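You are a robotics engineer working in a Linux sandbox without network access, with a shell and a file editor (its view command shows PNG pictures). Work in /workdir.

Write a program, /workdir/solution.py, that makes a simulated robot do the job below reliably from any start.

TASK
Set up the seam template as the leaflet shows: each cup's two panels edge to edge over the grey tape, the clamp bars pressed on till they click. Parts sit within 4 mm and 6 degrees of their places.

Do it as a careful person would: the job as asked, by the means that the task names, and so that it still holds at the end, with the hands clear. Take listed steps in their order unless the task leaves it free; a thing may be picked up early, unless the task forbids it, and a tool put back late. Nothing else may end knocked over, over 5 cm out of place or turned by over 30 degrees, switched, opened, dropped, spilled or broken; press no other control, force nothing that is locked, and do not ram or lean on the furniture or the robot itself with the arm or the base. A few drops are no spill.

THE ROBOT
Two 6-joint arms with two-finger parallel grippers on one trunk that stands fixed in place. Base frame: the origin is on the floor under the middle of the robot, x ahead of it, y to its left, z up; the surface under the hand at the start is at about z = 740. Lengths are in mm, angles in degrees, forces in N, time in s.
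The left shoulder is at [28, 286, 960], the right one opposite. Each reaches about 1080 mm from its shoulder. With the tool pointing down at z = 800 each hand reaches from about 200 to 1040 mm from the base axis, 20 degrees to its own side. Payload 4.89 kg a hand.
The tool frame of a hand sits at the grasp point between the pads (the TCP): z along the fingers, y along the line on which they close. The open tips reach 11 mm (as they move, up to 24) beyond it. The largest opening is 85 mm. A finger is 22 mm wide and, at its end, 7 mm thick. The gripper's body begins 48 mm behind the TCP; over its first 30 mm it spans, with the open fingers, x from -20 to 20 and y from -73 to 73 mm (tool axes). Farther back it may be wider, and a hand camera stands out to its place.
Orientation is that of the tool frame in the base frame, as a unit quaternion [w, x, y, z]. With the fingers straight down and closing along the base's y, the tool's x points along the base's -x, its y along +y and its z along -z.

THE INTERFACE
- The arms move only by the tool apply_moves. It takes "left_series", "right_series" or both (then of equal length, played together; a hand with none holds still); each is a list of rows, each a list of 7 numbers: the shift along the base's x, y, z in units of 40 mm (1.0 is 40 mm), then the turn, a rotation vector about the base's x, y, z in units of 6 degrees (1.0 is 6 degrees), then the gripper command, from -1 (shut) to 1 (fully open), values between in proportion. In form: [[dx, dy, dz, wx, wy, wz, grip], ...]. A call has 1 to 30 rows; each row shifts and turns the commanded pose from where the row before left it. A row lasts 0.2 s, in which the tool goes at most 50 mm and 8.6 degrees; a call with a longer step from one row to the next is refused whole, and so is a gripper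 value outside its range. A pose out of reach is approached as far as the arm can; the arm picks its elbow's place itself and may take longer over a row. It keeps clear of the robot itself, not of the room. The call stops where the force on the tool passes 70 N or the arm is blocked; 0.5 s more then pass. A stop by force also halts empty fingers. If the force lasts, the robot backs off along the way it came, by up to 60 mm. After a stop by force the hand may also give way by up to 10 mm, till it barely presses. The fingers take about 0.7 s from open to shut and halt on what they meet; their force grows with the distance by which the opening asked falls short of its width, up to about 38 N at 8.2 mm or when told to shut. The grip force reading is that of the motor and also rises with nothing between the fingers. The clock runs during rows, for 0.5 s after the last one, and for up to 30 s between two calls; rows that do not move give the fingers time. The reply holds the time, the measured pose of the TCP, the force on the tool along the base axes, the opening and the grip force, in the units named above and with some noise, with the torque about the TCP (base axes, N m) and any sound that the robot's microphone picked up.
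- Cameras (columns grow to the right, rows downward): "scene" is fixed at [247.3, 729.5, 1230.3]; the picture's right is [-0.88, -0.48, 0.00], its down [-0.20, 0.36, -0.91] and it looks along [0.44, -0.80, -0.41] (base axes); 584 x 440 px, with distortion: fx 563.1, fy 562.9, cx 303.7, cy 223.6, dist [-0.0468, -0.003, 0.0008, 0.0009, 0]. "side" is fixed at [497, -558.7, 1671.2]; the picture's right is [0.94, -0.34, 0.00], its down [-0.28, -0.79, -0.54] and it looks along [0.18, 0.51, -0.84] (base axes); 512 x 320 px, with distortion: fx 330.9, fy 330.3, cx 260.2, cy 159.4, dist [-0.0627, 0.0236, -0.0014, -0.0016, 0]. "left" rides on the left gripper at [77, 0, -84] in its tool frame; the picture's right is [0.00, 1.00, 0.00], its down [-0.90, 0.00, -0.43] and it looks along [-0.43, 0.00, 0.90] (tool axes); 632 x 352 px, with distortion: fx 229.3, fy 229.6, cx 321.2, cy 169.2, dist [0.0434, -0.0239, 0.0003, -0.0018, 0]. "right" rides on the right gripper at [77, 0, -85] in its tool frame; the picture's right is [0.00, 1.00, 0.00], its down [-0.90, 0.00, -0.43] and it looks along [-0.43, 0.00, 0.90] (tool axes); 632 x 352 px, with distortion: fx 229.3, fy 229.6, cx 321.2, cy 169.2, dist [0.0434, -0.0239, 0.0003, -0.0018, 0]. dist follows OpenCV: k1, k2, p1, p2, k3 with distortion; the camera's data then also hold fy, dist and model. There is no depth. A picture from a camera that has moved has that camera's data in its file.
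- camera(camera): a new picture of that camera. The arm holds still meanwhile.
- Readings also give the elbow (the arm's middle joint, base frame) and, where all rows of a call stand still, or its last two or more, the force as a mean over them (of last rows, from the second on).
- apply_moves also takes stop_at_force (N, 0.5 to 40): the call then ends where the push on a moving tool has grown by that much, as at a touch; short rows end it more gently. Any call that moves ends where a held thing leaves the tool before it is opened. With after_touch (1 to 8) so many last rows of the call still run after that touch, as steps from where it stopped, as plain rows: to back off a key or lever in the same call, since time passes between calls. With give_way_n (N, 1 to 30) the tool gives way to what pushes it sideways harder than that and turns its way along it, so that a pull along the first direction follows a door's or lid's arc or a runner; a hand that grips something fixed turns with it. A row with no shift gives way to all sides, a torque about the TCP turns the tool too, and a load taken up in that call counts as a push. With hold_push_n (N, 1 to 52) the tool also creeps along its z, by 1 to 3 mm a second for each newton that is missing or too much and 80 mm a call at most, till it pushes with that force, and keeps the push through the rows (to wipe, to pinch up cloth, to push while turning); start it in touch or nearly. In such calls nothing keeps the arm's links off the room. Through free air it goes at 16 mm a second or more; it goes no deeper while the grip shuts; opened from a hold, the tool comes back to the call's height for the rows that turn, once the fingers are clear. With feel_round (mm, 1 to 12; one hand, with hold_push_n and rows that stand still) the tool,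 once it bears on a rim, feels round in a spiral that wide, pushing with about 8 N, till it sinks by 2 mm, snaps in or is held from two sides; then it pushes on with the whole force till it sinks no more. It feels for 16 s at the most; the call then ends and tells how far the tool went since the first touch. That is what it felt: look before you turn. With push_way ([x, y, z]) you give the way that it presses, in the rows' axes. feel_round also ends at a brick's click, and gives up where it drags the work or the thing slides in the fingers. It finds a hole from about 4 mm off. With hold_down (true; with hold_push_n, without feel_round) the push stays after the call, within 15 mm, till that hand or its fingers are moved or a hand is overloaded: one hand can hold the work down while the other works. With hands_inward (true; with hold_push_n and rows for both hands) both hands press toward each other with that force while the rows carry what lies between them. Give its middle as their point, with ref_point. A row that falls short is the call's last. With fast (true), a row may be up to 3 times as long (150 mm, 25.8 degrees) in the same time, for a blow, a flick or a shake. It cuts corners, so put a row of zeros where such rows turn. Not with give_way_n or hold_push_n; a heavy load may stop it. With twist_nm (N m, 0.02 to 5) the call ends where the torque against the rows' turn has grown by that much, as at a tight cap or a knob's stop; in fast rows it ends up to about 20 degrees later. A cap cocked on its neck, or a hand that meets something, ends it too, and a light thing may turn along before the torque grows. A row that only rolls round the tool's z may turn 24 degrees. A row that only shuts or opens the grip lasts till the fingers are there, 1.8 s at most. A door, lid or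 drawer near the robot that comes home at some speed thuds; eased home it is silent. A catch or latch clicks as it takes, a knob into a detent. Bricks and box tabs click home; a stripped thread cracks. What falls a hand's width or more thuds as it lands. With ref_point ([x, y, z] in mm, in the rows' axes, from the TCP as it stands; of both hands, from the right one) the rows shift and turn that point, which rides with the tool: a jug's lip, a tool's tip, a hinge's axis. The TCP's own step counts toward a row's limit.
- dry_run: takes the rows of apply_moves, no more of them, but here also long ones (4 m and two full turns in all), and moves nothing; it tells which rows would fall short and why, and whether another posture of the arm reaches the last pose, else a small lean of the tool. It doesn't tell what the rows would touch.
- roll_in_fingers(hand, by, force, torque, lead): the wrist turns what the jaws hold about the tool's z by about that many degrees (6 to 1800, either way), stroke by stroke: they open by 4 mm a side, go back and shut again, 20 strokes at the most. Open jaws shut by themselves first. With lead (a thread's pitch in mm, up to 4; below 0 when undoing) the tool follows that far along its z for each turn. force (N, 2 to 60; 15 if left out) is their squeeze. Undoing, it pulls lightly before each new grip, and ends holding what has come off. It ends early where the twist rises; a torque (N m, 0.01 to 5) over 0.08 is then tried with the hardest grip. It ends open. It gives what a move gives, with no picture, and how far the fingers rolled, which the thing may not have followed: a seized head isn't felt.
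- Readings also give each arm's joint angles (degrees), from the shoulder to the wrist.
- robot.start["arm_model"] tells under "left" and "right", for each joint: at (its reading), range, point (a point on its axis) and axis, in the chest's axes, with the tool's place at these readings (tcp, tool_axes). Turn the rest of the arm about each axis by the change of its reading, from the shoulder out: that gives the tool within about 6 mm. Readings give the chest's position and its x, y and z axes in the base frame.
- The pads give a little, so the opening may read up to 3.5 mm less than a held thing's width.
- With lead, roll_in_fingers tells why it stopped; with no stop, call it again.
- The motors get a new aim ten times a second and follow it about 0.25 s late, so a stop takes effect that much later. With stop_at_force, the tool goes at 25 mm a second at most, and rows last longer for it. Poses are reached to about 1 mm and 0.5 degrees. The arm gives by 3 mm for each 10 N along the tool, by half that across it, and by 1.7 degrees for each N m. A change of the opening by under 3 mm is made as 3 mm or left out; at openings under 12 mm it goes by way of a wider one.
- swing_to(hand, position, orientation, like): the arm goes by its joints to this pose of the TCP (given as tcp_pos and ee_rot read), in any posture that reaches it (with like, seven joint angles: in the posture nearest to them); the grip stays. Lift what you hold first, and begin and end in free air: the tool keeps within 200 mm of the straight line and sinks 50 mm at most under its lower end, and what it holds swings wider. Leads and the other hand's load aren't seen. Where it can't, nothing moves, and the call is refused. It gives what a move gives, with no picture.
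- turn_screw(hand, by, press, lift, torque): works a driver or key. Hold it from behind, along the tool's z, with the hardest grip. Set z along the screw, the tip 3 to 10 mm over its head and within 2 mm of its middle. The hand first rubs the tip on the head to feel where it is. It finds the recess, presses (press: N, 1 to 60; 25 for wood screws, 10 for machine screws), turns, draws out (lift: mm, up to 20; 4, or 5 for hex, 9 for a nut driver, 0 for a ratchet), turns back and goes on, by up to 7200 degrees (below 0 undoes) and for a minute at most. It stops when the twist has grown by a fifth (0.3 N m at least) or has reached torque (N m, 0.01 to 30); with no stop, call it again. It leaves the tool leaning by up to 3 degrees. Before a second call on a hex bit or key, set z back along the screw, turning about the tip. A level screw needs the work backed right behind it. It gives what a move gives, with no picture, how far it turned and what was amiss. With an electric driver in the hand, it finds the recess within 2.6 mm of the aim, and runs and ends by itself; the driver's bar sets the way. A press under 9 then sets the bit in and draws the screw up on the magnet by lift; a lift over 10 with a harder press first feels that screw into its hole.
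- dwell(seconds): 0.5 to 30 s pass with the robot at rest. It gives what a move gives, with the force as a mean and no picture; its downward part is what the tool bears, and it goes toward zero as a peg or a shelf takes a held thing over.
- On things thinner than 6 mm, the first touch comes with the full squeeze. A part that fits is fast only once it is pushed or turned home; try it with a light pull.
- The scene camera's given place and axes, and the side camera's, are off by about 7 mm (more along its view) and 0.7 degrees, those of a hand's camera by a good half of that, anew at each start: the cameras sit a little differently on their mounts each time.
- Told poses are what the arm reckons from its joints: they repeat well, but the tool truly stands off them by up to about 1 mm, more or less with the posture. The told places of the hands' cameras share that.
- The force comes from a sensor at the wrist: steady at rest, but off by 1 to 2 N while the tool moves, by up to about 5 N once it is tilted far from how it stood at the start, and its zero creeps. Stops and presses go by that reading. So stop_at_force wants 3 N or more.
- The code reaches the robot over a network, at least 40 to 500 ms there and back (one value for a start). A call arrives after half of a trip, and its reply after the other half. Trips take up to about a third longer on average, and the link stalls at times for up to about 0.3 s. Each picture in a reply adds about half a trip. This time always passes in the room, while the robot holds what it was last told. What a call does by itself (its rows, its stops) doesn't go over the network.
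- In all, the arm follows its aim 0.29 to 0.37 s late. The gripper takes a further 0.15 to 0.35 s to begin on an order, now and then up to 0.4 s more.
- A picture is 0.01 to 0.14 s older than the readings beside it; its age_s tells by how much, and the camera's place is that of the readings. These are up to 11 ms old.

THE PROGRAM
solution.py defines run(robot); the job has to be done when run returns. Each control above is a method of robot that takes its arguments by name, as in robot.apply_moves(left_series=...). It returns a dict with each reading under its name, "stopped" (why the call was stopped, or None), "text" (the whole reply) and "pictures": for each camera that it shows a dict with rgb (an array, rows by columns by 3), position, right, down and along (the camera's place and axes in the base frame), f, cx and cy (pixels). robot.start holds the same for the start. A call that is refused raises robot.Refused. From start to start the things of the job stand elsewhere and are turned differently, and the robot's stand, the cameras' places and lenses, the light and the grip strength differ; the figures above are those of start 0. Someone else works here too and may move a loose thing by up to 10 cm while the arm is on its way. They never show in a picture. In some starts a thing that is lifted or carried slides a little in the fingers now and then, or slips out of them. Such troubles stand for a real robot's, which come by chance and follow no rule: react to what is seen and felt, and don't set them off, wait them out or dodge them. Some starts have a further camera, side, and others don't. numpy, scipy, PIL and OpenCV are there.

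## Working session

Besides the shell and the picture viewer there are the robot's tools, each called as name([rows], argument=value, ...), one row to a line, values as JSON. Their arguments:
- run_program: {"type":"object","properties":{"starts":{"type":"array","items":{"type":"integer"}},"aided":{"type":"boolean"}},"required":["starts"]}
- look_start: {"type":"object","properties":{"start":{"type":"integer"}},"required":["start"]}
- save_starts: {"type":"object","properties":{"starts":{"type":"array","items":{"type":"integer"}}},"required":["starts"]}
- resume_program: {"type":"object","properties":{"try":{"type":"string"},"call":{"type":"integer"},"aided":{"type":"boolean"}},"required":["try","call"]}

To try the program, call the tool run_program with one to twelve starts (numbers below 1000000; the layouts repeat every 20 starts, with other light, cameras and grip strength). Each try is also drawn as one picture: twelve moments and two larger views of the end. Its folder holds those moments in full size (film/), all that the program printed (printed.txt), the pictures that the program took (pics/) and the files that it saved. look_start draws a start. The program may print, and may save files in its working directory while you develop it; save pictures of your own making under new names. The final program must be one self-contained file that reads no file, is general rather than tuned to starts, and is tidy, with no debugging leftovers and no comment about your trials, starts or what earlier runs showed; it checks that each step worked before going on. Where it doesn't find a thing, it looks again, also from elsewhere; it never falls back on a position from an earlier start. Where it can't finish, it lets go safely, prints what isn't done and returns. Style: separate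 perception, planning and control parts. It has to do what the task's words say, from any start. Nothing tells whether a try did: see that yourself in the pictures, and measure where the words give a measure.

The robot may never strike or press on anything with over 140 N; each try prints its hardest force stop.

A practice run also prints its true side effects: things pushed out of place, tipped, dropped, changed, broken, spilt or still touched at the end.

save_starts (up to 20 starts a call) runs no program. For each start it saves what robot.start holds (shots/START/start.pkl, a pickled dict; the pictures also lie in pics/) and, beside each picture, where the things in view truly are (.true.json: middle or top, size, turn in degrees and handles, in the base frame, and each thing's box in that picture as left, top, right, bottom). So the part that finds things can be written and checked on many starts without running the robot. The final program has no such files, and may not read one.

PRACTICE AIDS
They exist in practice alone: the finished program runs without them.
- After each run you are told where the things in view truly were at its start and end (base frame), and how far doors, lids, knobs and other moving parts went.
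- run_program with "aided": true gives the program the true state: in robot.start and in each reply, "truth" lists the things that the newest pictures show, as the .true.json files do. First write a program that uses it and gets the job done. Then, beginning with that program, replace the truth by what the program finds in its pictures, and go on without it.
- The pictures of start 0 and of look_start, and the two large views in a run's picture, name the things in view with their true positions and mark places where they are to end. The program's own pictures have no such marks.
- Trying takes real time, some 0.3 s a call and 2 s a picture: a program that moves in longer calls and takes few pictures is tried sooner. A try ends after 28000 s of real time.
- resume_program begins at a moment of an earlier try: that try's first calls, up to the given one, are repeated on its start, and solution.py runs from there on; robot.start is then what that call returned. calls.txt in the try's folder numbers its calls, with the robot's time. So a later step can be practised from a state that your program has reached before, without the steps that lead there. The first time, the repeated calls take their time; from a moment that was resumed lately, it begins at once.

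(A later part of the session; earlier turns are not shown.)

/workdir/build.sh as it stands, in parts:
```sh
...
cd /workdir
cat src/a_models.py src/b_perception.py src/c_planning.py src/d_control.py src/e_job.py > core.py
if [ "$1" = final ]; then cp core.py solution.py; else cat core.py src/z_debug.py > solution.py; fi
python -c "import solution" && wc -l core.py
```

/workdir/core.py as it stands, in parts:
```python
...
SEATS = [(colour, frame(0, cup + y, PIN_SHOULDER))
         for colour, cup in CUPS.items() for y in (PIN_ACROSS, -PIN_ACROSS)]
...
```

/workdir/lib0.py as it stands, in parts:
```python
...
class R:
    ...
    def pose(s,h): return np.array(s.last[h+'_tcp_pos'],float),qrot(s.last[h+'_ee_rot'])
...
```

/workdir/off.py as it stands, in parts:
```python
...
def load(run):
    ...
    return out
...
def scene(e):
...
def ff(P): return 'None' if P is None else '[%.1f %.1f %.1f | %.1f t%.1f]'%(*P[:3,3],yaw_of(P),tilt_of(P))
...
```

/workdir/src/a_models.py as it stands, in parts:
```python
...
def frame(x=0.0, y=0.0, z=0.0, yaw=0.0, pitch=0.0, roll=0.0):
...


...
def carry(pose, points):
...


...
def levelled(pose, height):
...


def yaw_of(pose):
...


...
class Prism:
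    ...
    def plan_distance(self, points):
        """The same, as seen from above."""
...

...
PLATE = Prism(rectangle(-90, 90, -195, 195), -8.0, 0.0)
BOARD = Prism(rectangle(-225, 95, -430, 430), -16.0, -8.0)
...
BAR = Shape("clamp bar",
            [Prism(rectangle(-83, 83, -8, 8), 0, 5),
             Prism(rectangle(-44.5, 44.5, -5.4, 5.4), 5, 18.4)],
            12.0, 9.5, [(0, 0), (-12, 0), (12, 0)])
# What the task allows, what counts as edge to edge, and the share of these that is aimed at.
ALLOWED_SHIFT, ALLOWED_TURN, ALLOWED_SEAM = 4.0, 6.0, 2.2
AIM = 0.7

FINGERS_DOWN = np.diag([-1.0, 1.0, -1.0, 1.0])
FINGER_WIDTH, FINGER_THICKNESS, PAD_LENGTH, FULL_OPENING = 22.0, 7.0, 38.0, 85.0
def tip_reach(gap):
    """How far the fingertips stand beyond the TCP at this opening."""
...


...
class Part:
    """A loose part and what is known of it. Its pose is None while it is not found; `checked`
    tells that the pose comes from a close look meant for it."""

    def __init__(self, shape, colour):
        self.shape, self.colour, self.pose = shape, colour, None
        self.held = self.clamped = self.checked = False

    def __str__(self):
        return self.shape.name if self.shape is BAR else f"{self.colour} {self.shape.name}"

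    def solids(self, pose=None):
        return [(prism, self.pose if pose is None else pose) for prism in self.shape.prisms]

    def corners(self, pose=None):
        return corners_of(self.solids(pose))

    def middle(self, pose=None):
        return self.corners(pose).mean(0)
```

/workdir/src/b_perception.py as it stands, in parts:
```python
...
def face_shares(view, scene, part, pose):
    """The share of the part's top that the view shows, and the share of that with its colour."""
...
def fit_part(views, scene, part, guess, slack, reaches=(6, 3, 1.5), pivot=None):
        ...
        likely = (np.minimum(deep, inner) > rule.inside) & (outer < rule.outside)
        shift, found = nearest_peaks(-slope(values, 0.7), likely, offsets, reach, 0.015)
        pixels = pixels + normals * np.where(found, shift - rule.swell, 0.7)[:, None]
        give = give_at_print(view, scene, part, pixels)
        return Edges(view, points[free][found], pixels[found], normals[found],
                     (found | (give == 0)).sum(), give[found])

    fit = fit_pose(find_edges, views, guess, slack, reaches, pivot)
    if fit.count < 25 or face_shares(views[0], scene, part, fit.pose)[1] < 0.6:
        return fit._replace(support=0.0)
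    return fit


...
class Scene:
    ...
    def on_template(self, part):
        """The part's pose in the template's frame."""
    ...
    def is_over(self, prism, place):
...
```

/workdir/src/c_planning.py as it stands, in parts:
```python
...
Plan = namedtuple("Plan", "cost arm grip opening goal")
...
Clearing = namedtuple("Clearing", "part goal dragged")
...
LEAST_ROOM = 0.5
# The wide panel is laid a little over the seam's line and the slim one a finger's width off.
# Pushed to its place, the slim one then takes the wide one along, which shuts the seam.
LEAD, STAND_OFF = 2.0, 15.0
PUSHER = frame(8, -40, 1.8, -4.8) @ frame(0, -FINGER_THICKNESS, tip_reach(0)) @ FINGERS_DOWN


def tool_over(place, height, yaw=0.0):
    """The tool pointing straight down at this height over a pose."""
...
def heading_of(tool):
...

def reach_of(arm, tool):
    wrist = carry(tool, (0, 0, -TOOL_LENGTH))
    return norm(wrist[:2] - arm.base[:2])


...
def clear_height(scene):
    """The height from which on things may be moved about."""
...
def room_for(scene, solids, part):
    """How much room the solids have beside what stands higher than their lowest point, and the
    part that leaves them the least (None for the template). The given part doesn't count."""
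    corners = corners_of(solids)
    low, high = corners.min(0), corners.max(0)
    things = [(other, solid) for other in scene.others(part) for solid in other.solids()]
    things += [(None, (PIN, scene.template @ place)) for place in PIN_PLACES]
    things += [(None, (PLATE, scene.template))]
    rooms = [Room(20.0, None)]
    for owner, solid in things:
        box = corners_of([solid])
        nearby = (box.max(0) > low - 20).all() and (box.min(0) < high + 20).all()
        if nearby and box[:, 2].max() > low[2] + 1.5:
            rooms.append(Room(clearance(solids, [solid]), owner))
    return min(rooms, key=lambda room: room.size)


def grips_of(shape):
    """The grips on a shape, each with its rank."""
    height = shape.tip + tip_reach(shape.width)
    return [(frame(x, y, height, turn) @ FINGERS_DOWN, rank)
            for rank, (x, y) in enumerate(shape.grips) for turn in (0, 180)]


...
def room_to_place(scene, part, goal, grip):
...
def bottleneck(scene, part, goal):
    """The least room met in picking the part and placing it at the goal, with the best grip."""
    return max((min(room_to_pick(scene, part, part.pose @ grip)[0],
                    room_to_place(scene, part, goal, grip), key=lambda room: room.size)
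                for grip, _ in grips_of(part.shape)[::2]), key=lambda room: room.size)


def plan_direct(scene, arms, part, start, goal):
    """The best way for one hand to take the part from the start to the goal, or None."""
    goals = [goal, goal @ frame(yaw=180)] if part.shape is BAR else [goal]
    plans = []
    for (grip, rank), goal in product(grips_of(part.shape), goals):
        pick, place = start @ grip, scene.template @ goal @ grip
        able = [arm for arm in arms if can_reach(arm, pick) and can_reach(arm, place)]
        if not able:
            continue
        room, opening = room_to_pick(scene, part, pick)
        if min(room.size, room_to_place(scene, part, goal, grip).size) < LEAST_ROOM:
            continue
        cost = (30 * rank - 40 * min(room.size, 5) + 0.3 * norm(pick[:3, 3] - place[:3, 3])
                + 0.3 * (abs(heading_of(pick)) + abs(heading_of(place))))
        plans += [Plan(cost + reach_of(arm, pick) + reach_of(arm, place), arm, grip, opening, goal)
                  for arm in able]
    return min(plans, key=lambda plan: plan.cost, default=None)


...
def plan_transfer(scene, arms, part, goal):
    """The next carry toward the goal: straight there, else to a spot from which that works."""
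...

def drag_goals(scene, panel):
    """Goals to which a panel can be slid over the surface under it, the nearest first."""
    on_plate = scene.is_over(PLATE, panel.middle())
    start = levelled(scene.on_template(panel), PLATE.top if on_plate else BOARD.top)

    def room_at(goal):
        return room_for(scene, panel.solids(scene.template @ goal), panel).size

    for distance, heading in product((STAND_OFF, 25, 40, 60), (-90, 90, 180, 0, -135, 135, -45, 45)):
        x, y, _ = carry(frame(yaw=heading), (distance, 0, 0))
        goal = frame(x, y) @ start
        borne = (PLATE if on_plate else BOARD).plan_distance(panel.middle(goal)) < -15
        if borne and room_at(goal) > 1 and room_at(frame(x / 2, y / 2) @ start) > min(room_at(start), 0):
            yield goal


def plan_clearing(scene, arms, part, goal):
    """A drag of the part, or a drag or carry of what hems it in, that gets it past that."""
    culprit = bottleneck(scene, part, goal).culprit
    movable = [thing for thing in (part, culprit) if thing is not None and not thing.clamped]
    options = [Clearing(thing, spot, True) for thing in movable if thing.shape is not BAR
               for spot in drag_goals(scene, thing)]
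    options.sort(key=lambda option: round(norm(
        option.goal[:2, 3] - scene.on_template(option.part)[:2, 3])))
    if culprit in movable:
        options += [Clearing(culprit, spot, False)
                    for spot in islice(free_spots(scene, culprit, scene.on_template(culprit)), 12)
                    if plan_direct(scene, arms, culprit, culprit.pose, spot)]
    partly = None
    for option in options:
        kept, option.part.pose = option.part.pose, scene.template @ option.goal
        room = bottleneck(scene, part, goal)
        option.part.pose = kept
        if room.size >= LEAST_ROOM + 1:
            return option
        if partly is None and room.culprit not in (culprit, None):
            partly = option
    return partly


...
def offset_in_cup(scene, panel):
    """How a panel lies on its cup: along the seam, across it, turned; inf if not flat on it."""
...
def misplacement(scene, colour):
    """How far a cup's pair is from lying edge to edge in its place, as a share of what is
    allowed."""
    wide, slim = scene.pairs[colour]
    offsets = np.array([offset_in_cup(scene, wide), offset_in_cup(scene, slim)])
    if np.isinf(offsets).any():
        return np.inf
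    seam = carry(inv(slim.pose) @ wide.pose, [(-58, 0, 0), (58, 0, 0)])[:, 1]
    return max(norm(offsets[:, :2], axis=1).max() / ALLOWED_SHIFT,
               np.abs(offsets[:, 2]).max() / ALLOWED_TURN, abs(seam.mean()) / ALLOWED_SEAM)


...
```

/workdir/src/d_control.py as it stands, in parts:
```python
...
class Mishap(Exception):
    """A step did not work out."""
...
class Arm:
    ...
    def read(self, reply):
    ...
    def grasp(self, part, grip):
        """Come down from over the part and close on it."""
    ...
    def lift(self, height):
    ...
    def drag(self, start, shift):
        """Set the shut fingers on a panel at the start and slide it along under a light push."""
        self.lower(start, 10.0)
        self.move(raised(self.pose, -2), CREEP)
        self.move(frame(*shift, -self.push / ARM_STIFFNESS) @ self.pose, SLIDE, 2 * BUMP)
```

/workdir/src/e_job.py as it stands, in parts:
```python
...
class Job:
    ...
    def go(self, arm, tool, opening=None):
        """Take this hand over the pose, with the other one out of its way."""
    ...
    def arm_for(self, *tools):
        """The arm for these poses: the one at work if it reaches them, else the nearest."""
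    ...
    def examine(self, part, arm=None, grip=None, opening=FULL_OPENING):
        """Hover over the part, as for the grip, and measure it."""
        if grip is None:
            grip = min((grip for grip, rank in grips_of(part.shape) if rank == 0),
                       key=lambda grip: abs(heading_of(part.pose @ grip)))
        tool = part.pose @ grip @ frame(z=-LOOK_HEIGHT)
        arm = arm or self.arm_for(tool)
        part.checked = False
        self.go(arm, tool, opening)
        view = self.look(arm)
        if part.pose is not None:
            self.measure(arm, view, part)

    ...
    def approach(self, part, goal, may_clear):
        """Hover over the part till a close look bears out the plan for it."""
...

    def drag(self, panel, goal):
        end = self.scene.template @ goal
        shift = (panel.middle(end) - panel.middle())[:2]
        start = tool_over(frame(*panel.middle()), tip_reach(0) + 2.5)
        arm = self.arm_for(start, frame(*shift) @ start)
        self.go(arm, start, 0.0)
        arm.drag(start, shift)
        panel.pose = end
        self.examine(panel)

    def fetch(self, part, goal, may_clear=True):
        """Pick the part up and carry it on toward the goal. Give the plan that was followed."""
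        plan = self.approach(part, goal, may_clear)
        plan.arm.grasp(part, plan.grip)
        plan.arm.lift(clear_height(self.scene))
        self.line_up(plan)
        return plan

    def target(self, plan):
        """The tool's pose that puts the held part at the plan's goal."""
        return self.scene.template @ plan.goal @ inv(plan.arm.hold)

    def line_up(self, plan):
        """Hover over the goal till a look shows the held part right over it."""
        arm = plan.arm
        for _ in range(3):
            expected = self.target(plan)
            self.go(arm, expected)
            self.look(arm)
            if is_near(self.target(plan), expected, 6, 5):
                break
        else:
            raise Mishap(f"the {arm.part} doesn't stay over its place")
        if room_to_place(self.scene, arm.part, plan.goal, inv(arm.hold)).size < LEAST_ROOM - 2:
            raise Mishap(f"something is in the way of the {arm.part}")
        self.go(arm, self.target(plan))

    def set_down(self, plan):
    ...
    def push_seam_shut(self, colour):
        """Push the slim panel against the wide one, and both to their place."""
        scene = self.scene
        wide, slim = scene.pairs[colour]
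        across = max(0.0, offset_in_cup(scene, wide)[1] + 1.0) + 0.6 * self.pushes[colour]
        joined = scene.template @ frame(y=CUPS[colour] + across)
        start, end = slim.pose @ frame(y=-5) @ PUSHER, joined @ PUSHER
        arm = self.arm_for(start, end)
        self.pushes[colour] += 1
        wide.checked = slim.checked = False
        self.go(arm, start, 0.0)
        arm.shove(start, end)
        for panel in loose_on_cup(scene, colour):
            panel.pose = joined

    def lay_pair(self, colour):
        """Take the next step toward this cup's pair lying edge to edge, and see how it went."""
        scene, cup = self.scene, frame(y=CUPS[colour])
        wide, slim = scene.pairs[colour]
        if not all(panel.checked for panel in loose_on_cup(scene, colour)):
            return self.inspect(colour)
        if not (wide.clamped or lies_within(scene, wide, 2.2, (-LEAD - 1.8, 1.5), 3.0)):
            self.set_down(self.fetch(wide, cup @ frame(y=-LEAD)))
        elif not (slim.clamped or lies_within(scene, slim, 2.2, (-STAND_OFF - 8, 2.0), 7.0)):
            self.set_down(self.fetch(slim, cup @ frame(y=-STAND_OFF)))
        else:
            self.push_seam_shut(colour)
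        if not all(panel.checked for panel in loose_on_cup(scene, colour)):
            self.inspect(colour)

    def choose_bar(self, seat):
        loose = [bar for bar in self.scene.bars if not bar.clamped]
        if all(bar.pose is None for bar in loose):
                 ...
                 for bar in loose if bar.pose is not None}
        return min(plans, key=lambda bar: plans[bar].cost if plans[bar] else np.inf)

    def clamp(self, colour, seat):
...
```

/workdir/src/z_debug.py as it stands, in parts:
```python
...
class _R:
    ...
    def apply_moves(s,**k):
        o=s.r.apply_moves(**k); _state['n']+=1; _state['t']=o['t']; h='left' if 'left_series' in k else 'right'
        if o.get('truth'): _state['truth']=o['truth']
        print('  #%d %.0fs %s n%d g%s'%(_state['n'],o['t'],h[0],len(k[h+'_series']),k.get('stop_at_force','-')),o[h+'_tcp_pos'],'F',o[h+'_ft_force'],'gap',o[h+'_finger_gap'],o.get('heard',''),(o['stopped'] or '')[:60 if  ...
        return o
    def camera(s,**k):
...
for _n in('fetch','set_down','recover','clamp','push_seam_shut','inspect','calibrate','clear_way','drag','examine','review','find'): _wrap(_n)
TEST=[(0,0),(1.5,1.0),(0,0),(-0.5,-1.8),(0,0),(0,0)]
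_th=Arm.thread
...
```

```bash
cd /workdir && cp -r src src_v2 && python - <<'E'
import re
def sub(path,old,new,count=1):
    s=open(path).read(); assert s.count(old)>=1,(path,old); open(path,'w').write(s.replace(old,new,count))
A,B,C,D,E,Z=['src/'+n for n in('a_models.py','b_perception.py','c_planning.py','d_control.py','e_job.py','z_debug.py')]
sub(A,"""ALLOWED_SHIFT, ALLOWED_TURN, ALLOWED_SEAM = 4.0, 6.0, 2.2
AIM = 0.7""","""ALLOWED_SHIFT, ALLOWED_TURN, ALLOWED_SEAM = 4.0, 6.0, 1.6
AIM = 0.65""")
sub(A,'''    tells that the pose comes from a close look meant for it."""''','''    tells that the pose comes from a close look meant for it; `setbacks` counts the tries to
    move it that went wrong."""''')
sub(A,"""        self.held = self.clamped = self.checked = False
""","""        self.held = self.clamped = self.checked = False
        self.setbacks = 0
""")
sub(A,"""        return self.corners(pose).mean(0)
""","""        return self.corners(pose).mean(0)

    def top(self):
        prism = self.shape.prisms[-1]
        return carry(self.pose, (*prism.outline.mean(0), prism.top))
""")
sub(B,"""    if fit.count < 25 or face_shares(views[0], scene, part, fit.pose)[1] < 0.6:
        return fit._replace(support=0.0)
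    return fit
""","""    coloured = face_shares(views[0], scene, part, fit.pose)[1]
    shaded = 0.3 if part.held else 0.0
    return fit if fit.count >= 25 and coloured >= 0.6 - shaded else fit._replace(support=0.0)
""")
sub(C,"""# Pushed to its place, the slim one then takes the wide one along, which shuts the seam.
LEAD, STAND_OFF = 2.0, 15.0
PUSHER = frame(8, -40, 1.8, -4.8) @ frame(0, -FINGER_THICKNESS, tip_reach(0)) @ FINGERS_DOWN
""","""# Pushed to its place, the slim one then takes the wide one along, which shuts the seam. The
# shut fingers push flat on a slanted edge, so that the panel also drifts along the seam.
LEAD, STAND_OFF, DRIFT = 2.0, 15.0, 1.0
PUSHER = frame(8, -40, 1.8, -4.8) @ frame(0, 1 - FINGER_THICKNESS, tip_reach(0)) @ FINGERS_DOWN
""")
sub(C,"""def reach_of(arm, tool):""","""def heading_along(pose):
    \"\"\"The heading, turned as little as may be, at which the tool lines up with the pose.\"\"\"
    return (yaw_of(pose) + 90) % 180 - 90


def reach_of(arm, tool):""")
sub(C,"""    things += [(None, (PLATE, scene.template))]
""","""    things += [(None, (surface, scene.template)) for surface in (PLATE, BOARD)]
""")
sub(C,'''def grips_of(shape):
    """The grips on a shape, each with its rank."""
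    height = shape.tip + tip_reach(shape.width)
    return [(frame(x, y, height, turn) @ FINGERS_DOWN, rank)
            for rank, (x, y) in enumerate(shape.grips) for turn in (0, 180)]
''','''def grips_of(part):
    """The grips on a part, each with its rank. After every second setback another comes first."""
    shape = part.shape
    height = shape.tip + tip_reach(shape.width)
    return [(frame(x, y, height, turn) @ FINGERS_DOWN, (i - part.setbacks // 2) % len(shape.grips))
            for i, (x, y) in enumerate(shape.grips) for turn in (0, 180)]
''')
sub(C,"grips_of(part.shape)[::2]","grips_of(part)[::2]")
sub(C,"product(grips_of(part.shape), goals)","product(grips_of(part), goals)")
sub(E,"grips_of(part.shape) if rank","grips_of(part) if rank")
sub(C,"""        plans += [Plan(cost + reach_of(arm, pick) + reach_of(arm, place), arm, grip, opening, goal)
                  for arm in able]
""","""        for arm in able:
            effort = (reach_of(arm, pick) + reach_of(arm, place)
                      + 0.1 * abs(heading_of(pick) - heading_of(arm.pose)))
            plans.append(Plan(cost + effort, arm, grip, opening, goal))
""")
s=open(C).read(); a=s.index('def drag_goals'); b=s.index('def plan_clearing')
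open(C,'w').write(s[:a]+'''def drag_goals(scene, part):
    """Goals to which a part can be slid over the surface under it, the nearest first. A bar goes
    lengthwise only, so that it can't tip over."""
    under = next((prism for prism in (PLATE, BOARD) if scene.is_over(prism, part.middle())), None)
    start = levelled(scene.on_template(part), under.top if under else BOARD.bottom)
    if part.shape is BAR:
        ways = product((50, 75, 100), (yaw_of(start), yaw_of(start) + 180))
    else:
        ways = product((STAND_OFF, 25, 40, 60), (-90, 90, 180, 0, -135, 135, -45, 45))

    def room_at(goal):
        return room_for(scene, part.solids(scene.template @ goal), part).size

    least = min(room_at(start) - 0.5, 1.0)
    for distance, heading in ways:
        x, y, _ = carry(frame(yaw=heading), (distance, 0, 0))
        halfway, goal = frame(x / 2, y / 2) @ start, frame(x, y) @ start
        borne = under is None or under.plan_distance(part.middle(goal)) < -15
        if borne and room_at(halfway) > least and room_at(goal) > least:
            yield goal


'''+s[b:])
sub(C,"""    options = [Clearing(thing, spot, True) for thing in movable if thing.shape is not BAR
               for spot in drag_goals(scene, thing)]
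""","""    options = [Clearing(thing, spot, True) for thing in movable for spot in drag_goals(scene, thing)]
""")
sub(C,"""    seam = carry(inv(slim.pose) @ wide.pose, [(-58, 0, 0), (58, 0, 0)])[:, 1]
    return max(norm(offsets[:, :2], axis=1).max() / ALLOWED_SHIFT,
               np.abs(offsets[:, 2]).max() / ALLOWED_TURN, abs(seam.mean()) / ALLOWED_SEAM)
""","""    gap = (inv(slim.pose) @ wide.pose)[1, 3]
    return max(norm(offsets[:, :2], axis=1).max() / ALLOWED_SHIFT,
               np.abs(offsets[:, 2]).max() / ALLOWED_TURN, gap / ALLOWED_SEAM, -gap / ALLOWED_SHIFT)
""")
sub(D,'"""Set the shut fingers on a panel at','"""Set the shut fingers on a part at')
sub(E,"""    def drag(self, panel, goal):
        end = self.scene.template @ goal
        shift = (panel.middle(end) - panel.middle())[:2]
        start = tool_over(frame(*panel.middle()), tip_reach(0) + 2.5)
        arm = self.arm_for(start, frame(*shift) @ start)
        self.go(arm, start, 0.0)
        arm.drag(start, shift)
        panel.pose = end
        self.examine(panel)
""","""    def drag(self, part, goal):
        end = self.scene.template @ goal
        shift = (part.middle(end) - part.middle())[:2]
        start = tool_over(frame(*part.top()), tip_reach(0), heading_along(part.pose))
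        arm = self.arm_for(start, frame(*shift) @ start)
        self.go(arm, start, 0.0)
        arm.drag(start, shift)
        part.pose = end
        self.examine(part)
""")
sub(E,"""        plan = self.approach(part, goal, may_clear)
        plan.arm.grasp(part, plan.grip)
        plan.arm.lift(clear_height(self.scene))
        self.line_up(plan)
        return plan
""","""        try:
            plan = self.approach(part, goal, may_clear)
            plan.arm.grasp(part, plan.grip)
            plan.arm.lift(clear_height(self.scene))
            self.line_up(plan)
        except Mishap:
            part.setbacks += 1
            raise
        return plan
""")
sub(E,"""        if room_to_place(self.scene, arm.part, plan.goal, inv(arm.hold)).size < LEAST_ROOM - 2:
            raise Mishap(f"something is in the way of the {arm.part}")
""","""        room = room_to_place(self.scene, arm.part, plan.goal, plan.grip)
        if room.size < LEAST_ROOM - 2:
            raise Mishap(f"something is in the way of the {arm.part}")
""")
sub(E,"across = max(0.0, offset_in_cup(scene, wide)[1] + 1.0) + 0.6 * self.pushes[colour]","across = max(0.3, offset_in_cup(scene, wide)[1] + 1.0) + 0.5 * self.pushes[colour]")
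sub(E,"""            self.set_down(self.fetch(slim, cup @ frame(y=-STAND_OFF)))
""","""            self.set_down(self.fetch(slim, cup @ frame(-DRIFT, -STAND_OFF)))
""")
sub(E,"""            self.set_down(self.fetch(wide, cup @ frame(y=-LEAD)))
""","""            self.set_down(self.fetch(wide, cup @ frame(y=-LEAD)))
            self.pushes[colour] = 0
""")
sub(E,"""        return min(plans, key=lambda bar: plans[bar].cost if plans[bar] else np.inf)
""","""        return min(plans, key=lambda bar: (bar.setbacks // 2, plans[bar] is None,
                                           plans[bar].cost if plans[bar] else bar.setbacks))
""")
sub(Z,"TEST=[(0,0),(1.5,1.0),(0,0),(-0.5,-1.8),(0,0),(0,0)]","TEST=[]")
sub(Z,"""(o['stopped'] or '')[:60 if 'changed by as much' in (o['stopped'] or '') else 400],o['text'] if 'feel_round' in k else '')""",
"""'TOUCH' if 'changed by as much' in (o['stopped'] or '') else (o['stopped'] or '')[:200],['FEEL '+l for l in o['text'].splitlines() if 'first touch' in l] if 'feel_round' in k else '')""")
sub(Z,"""        if o.get('truth'): _state['truth']=o['truth']
        return o
def _err""","""        if o.get('truth'): _state['truth']=o['truth']
        return o
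def _err""")
E
./build.sh; grep -n "clamp pink \[0.0 -108" -B4 runs/010_start6/trace.txt | head -8 | cut -c1-120; sed -n 276,286p runs/010_start6/calls.txt | cut -c1-100
```

```text
1668 core.py
504-chest axes: [[1.0, 0.0, 0.0001], [0.0, 1.0, 0.0], [-0.0001, 0.0, 1.0]]
505-stopped in row 2 (right hand): it sank and bears again, or is held from two sides; the commanded pose is now the mea
506-  #283 626s r n13 g22.0 [785.9, 32.8, 794.5] F [-0.1, 0.6, 0.7] gap 12.0 snap stopped in row 9 (right hand): the for
507-  #284 628s r n3 g- [786.8, 31.8, 794.4] F [0.3, 1.1, -0.4] gap 22.0   
508:> clamp pink [0.0 -108.0 5.0 | 0.0 t0.0]
--
526-  #290 639s r n3 g- [661.9, -49.5, 826.1] F [-0.1, 0.9, 0.0] gap 85.2   
527-  #291 641s r n4 g- [662.1, -49.5, 864.8] F [-0.2, 1.0, -0.6] gap 85.2   
276 612.1 s apply_moves
277 613.9 s apply_moves
278 614.2 s camera
279 616.3 s apply_moves
280 618.0 s apply_moves
281 620.4 s apply_moves
282 623.0 s apply_moves
283 625.5 s apply_moves
284 627.7 s apply_moves
285 629.7 s apply_moves
286 633.9 s apply_moves
```

```bash
cd /workdir && cat > t16.py <<'E'
from off import *
import time
L=load('010_start6'); n=[k for k in L if k>290][0]; s=scene(L[n])
class A: pass
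arms=[]
for sg in(1,-1):
    a=A(); a.base=np.array([60,420*sg,960.]); a.pose=FINGERS_DOWN; a.side=sg; arms.append(a)
for b in s.bars:
    if not b.clamped:
        t=time.time(); seat=SEATS[4][1]
        print(ff(s.on_template(b)),bottleneck(s,b,seat).size,plan_transfer(s,arms,b,seat))
        c=plan_clearing(s,arms,b,seat); print('  ',c.part is b,ff(c.goal),c.dragged,round(time.time()-t,1))
E
python t16.py
```

```text
[-145.1 -82.0 -8.0 | 90.1 t0.0] -0.6802125400555354 None
   True [-145.2 -32.0 -8.0 | 90.1 t0.0] True 0.7
[-123.3 -104.9 -8.0 | 90.0 t0.0] -0.727785142591614 None
   True [-123.3 -154.9 -8.0 | 90.0 t0.0] True 0.5
```

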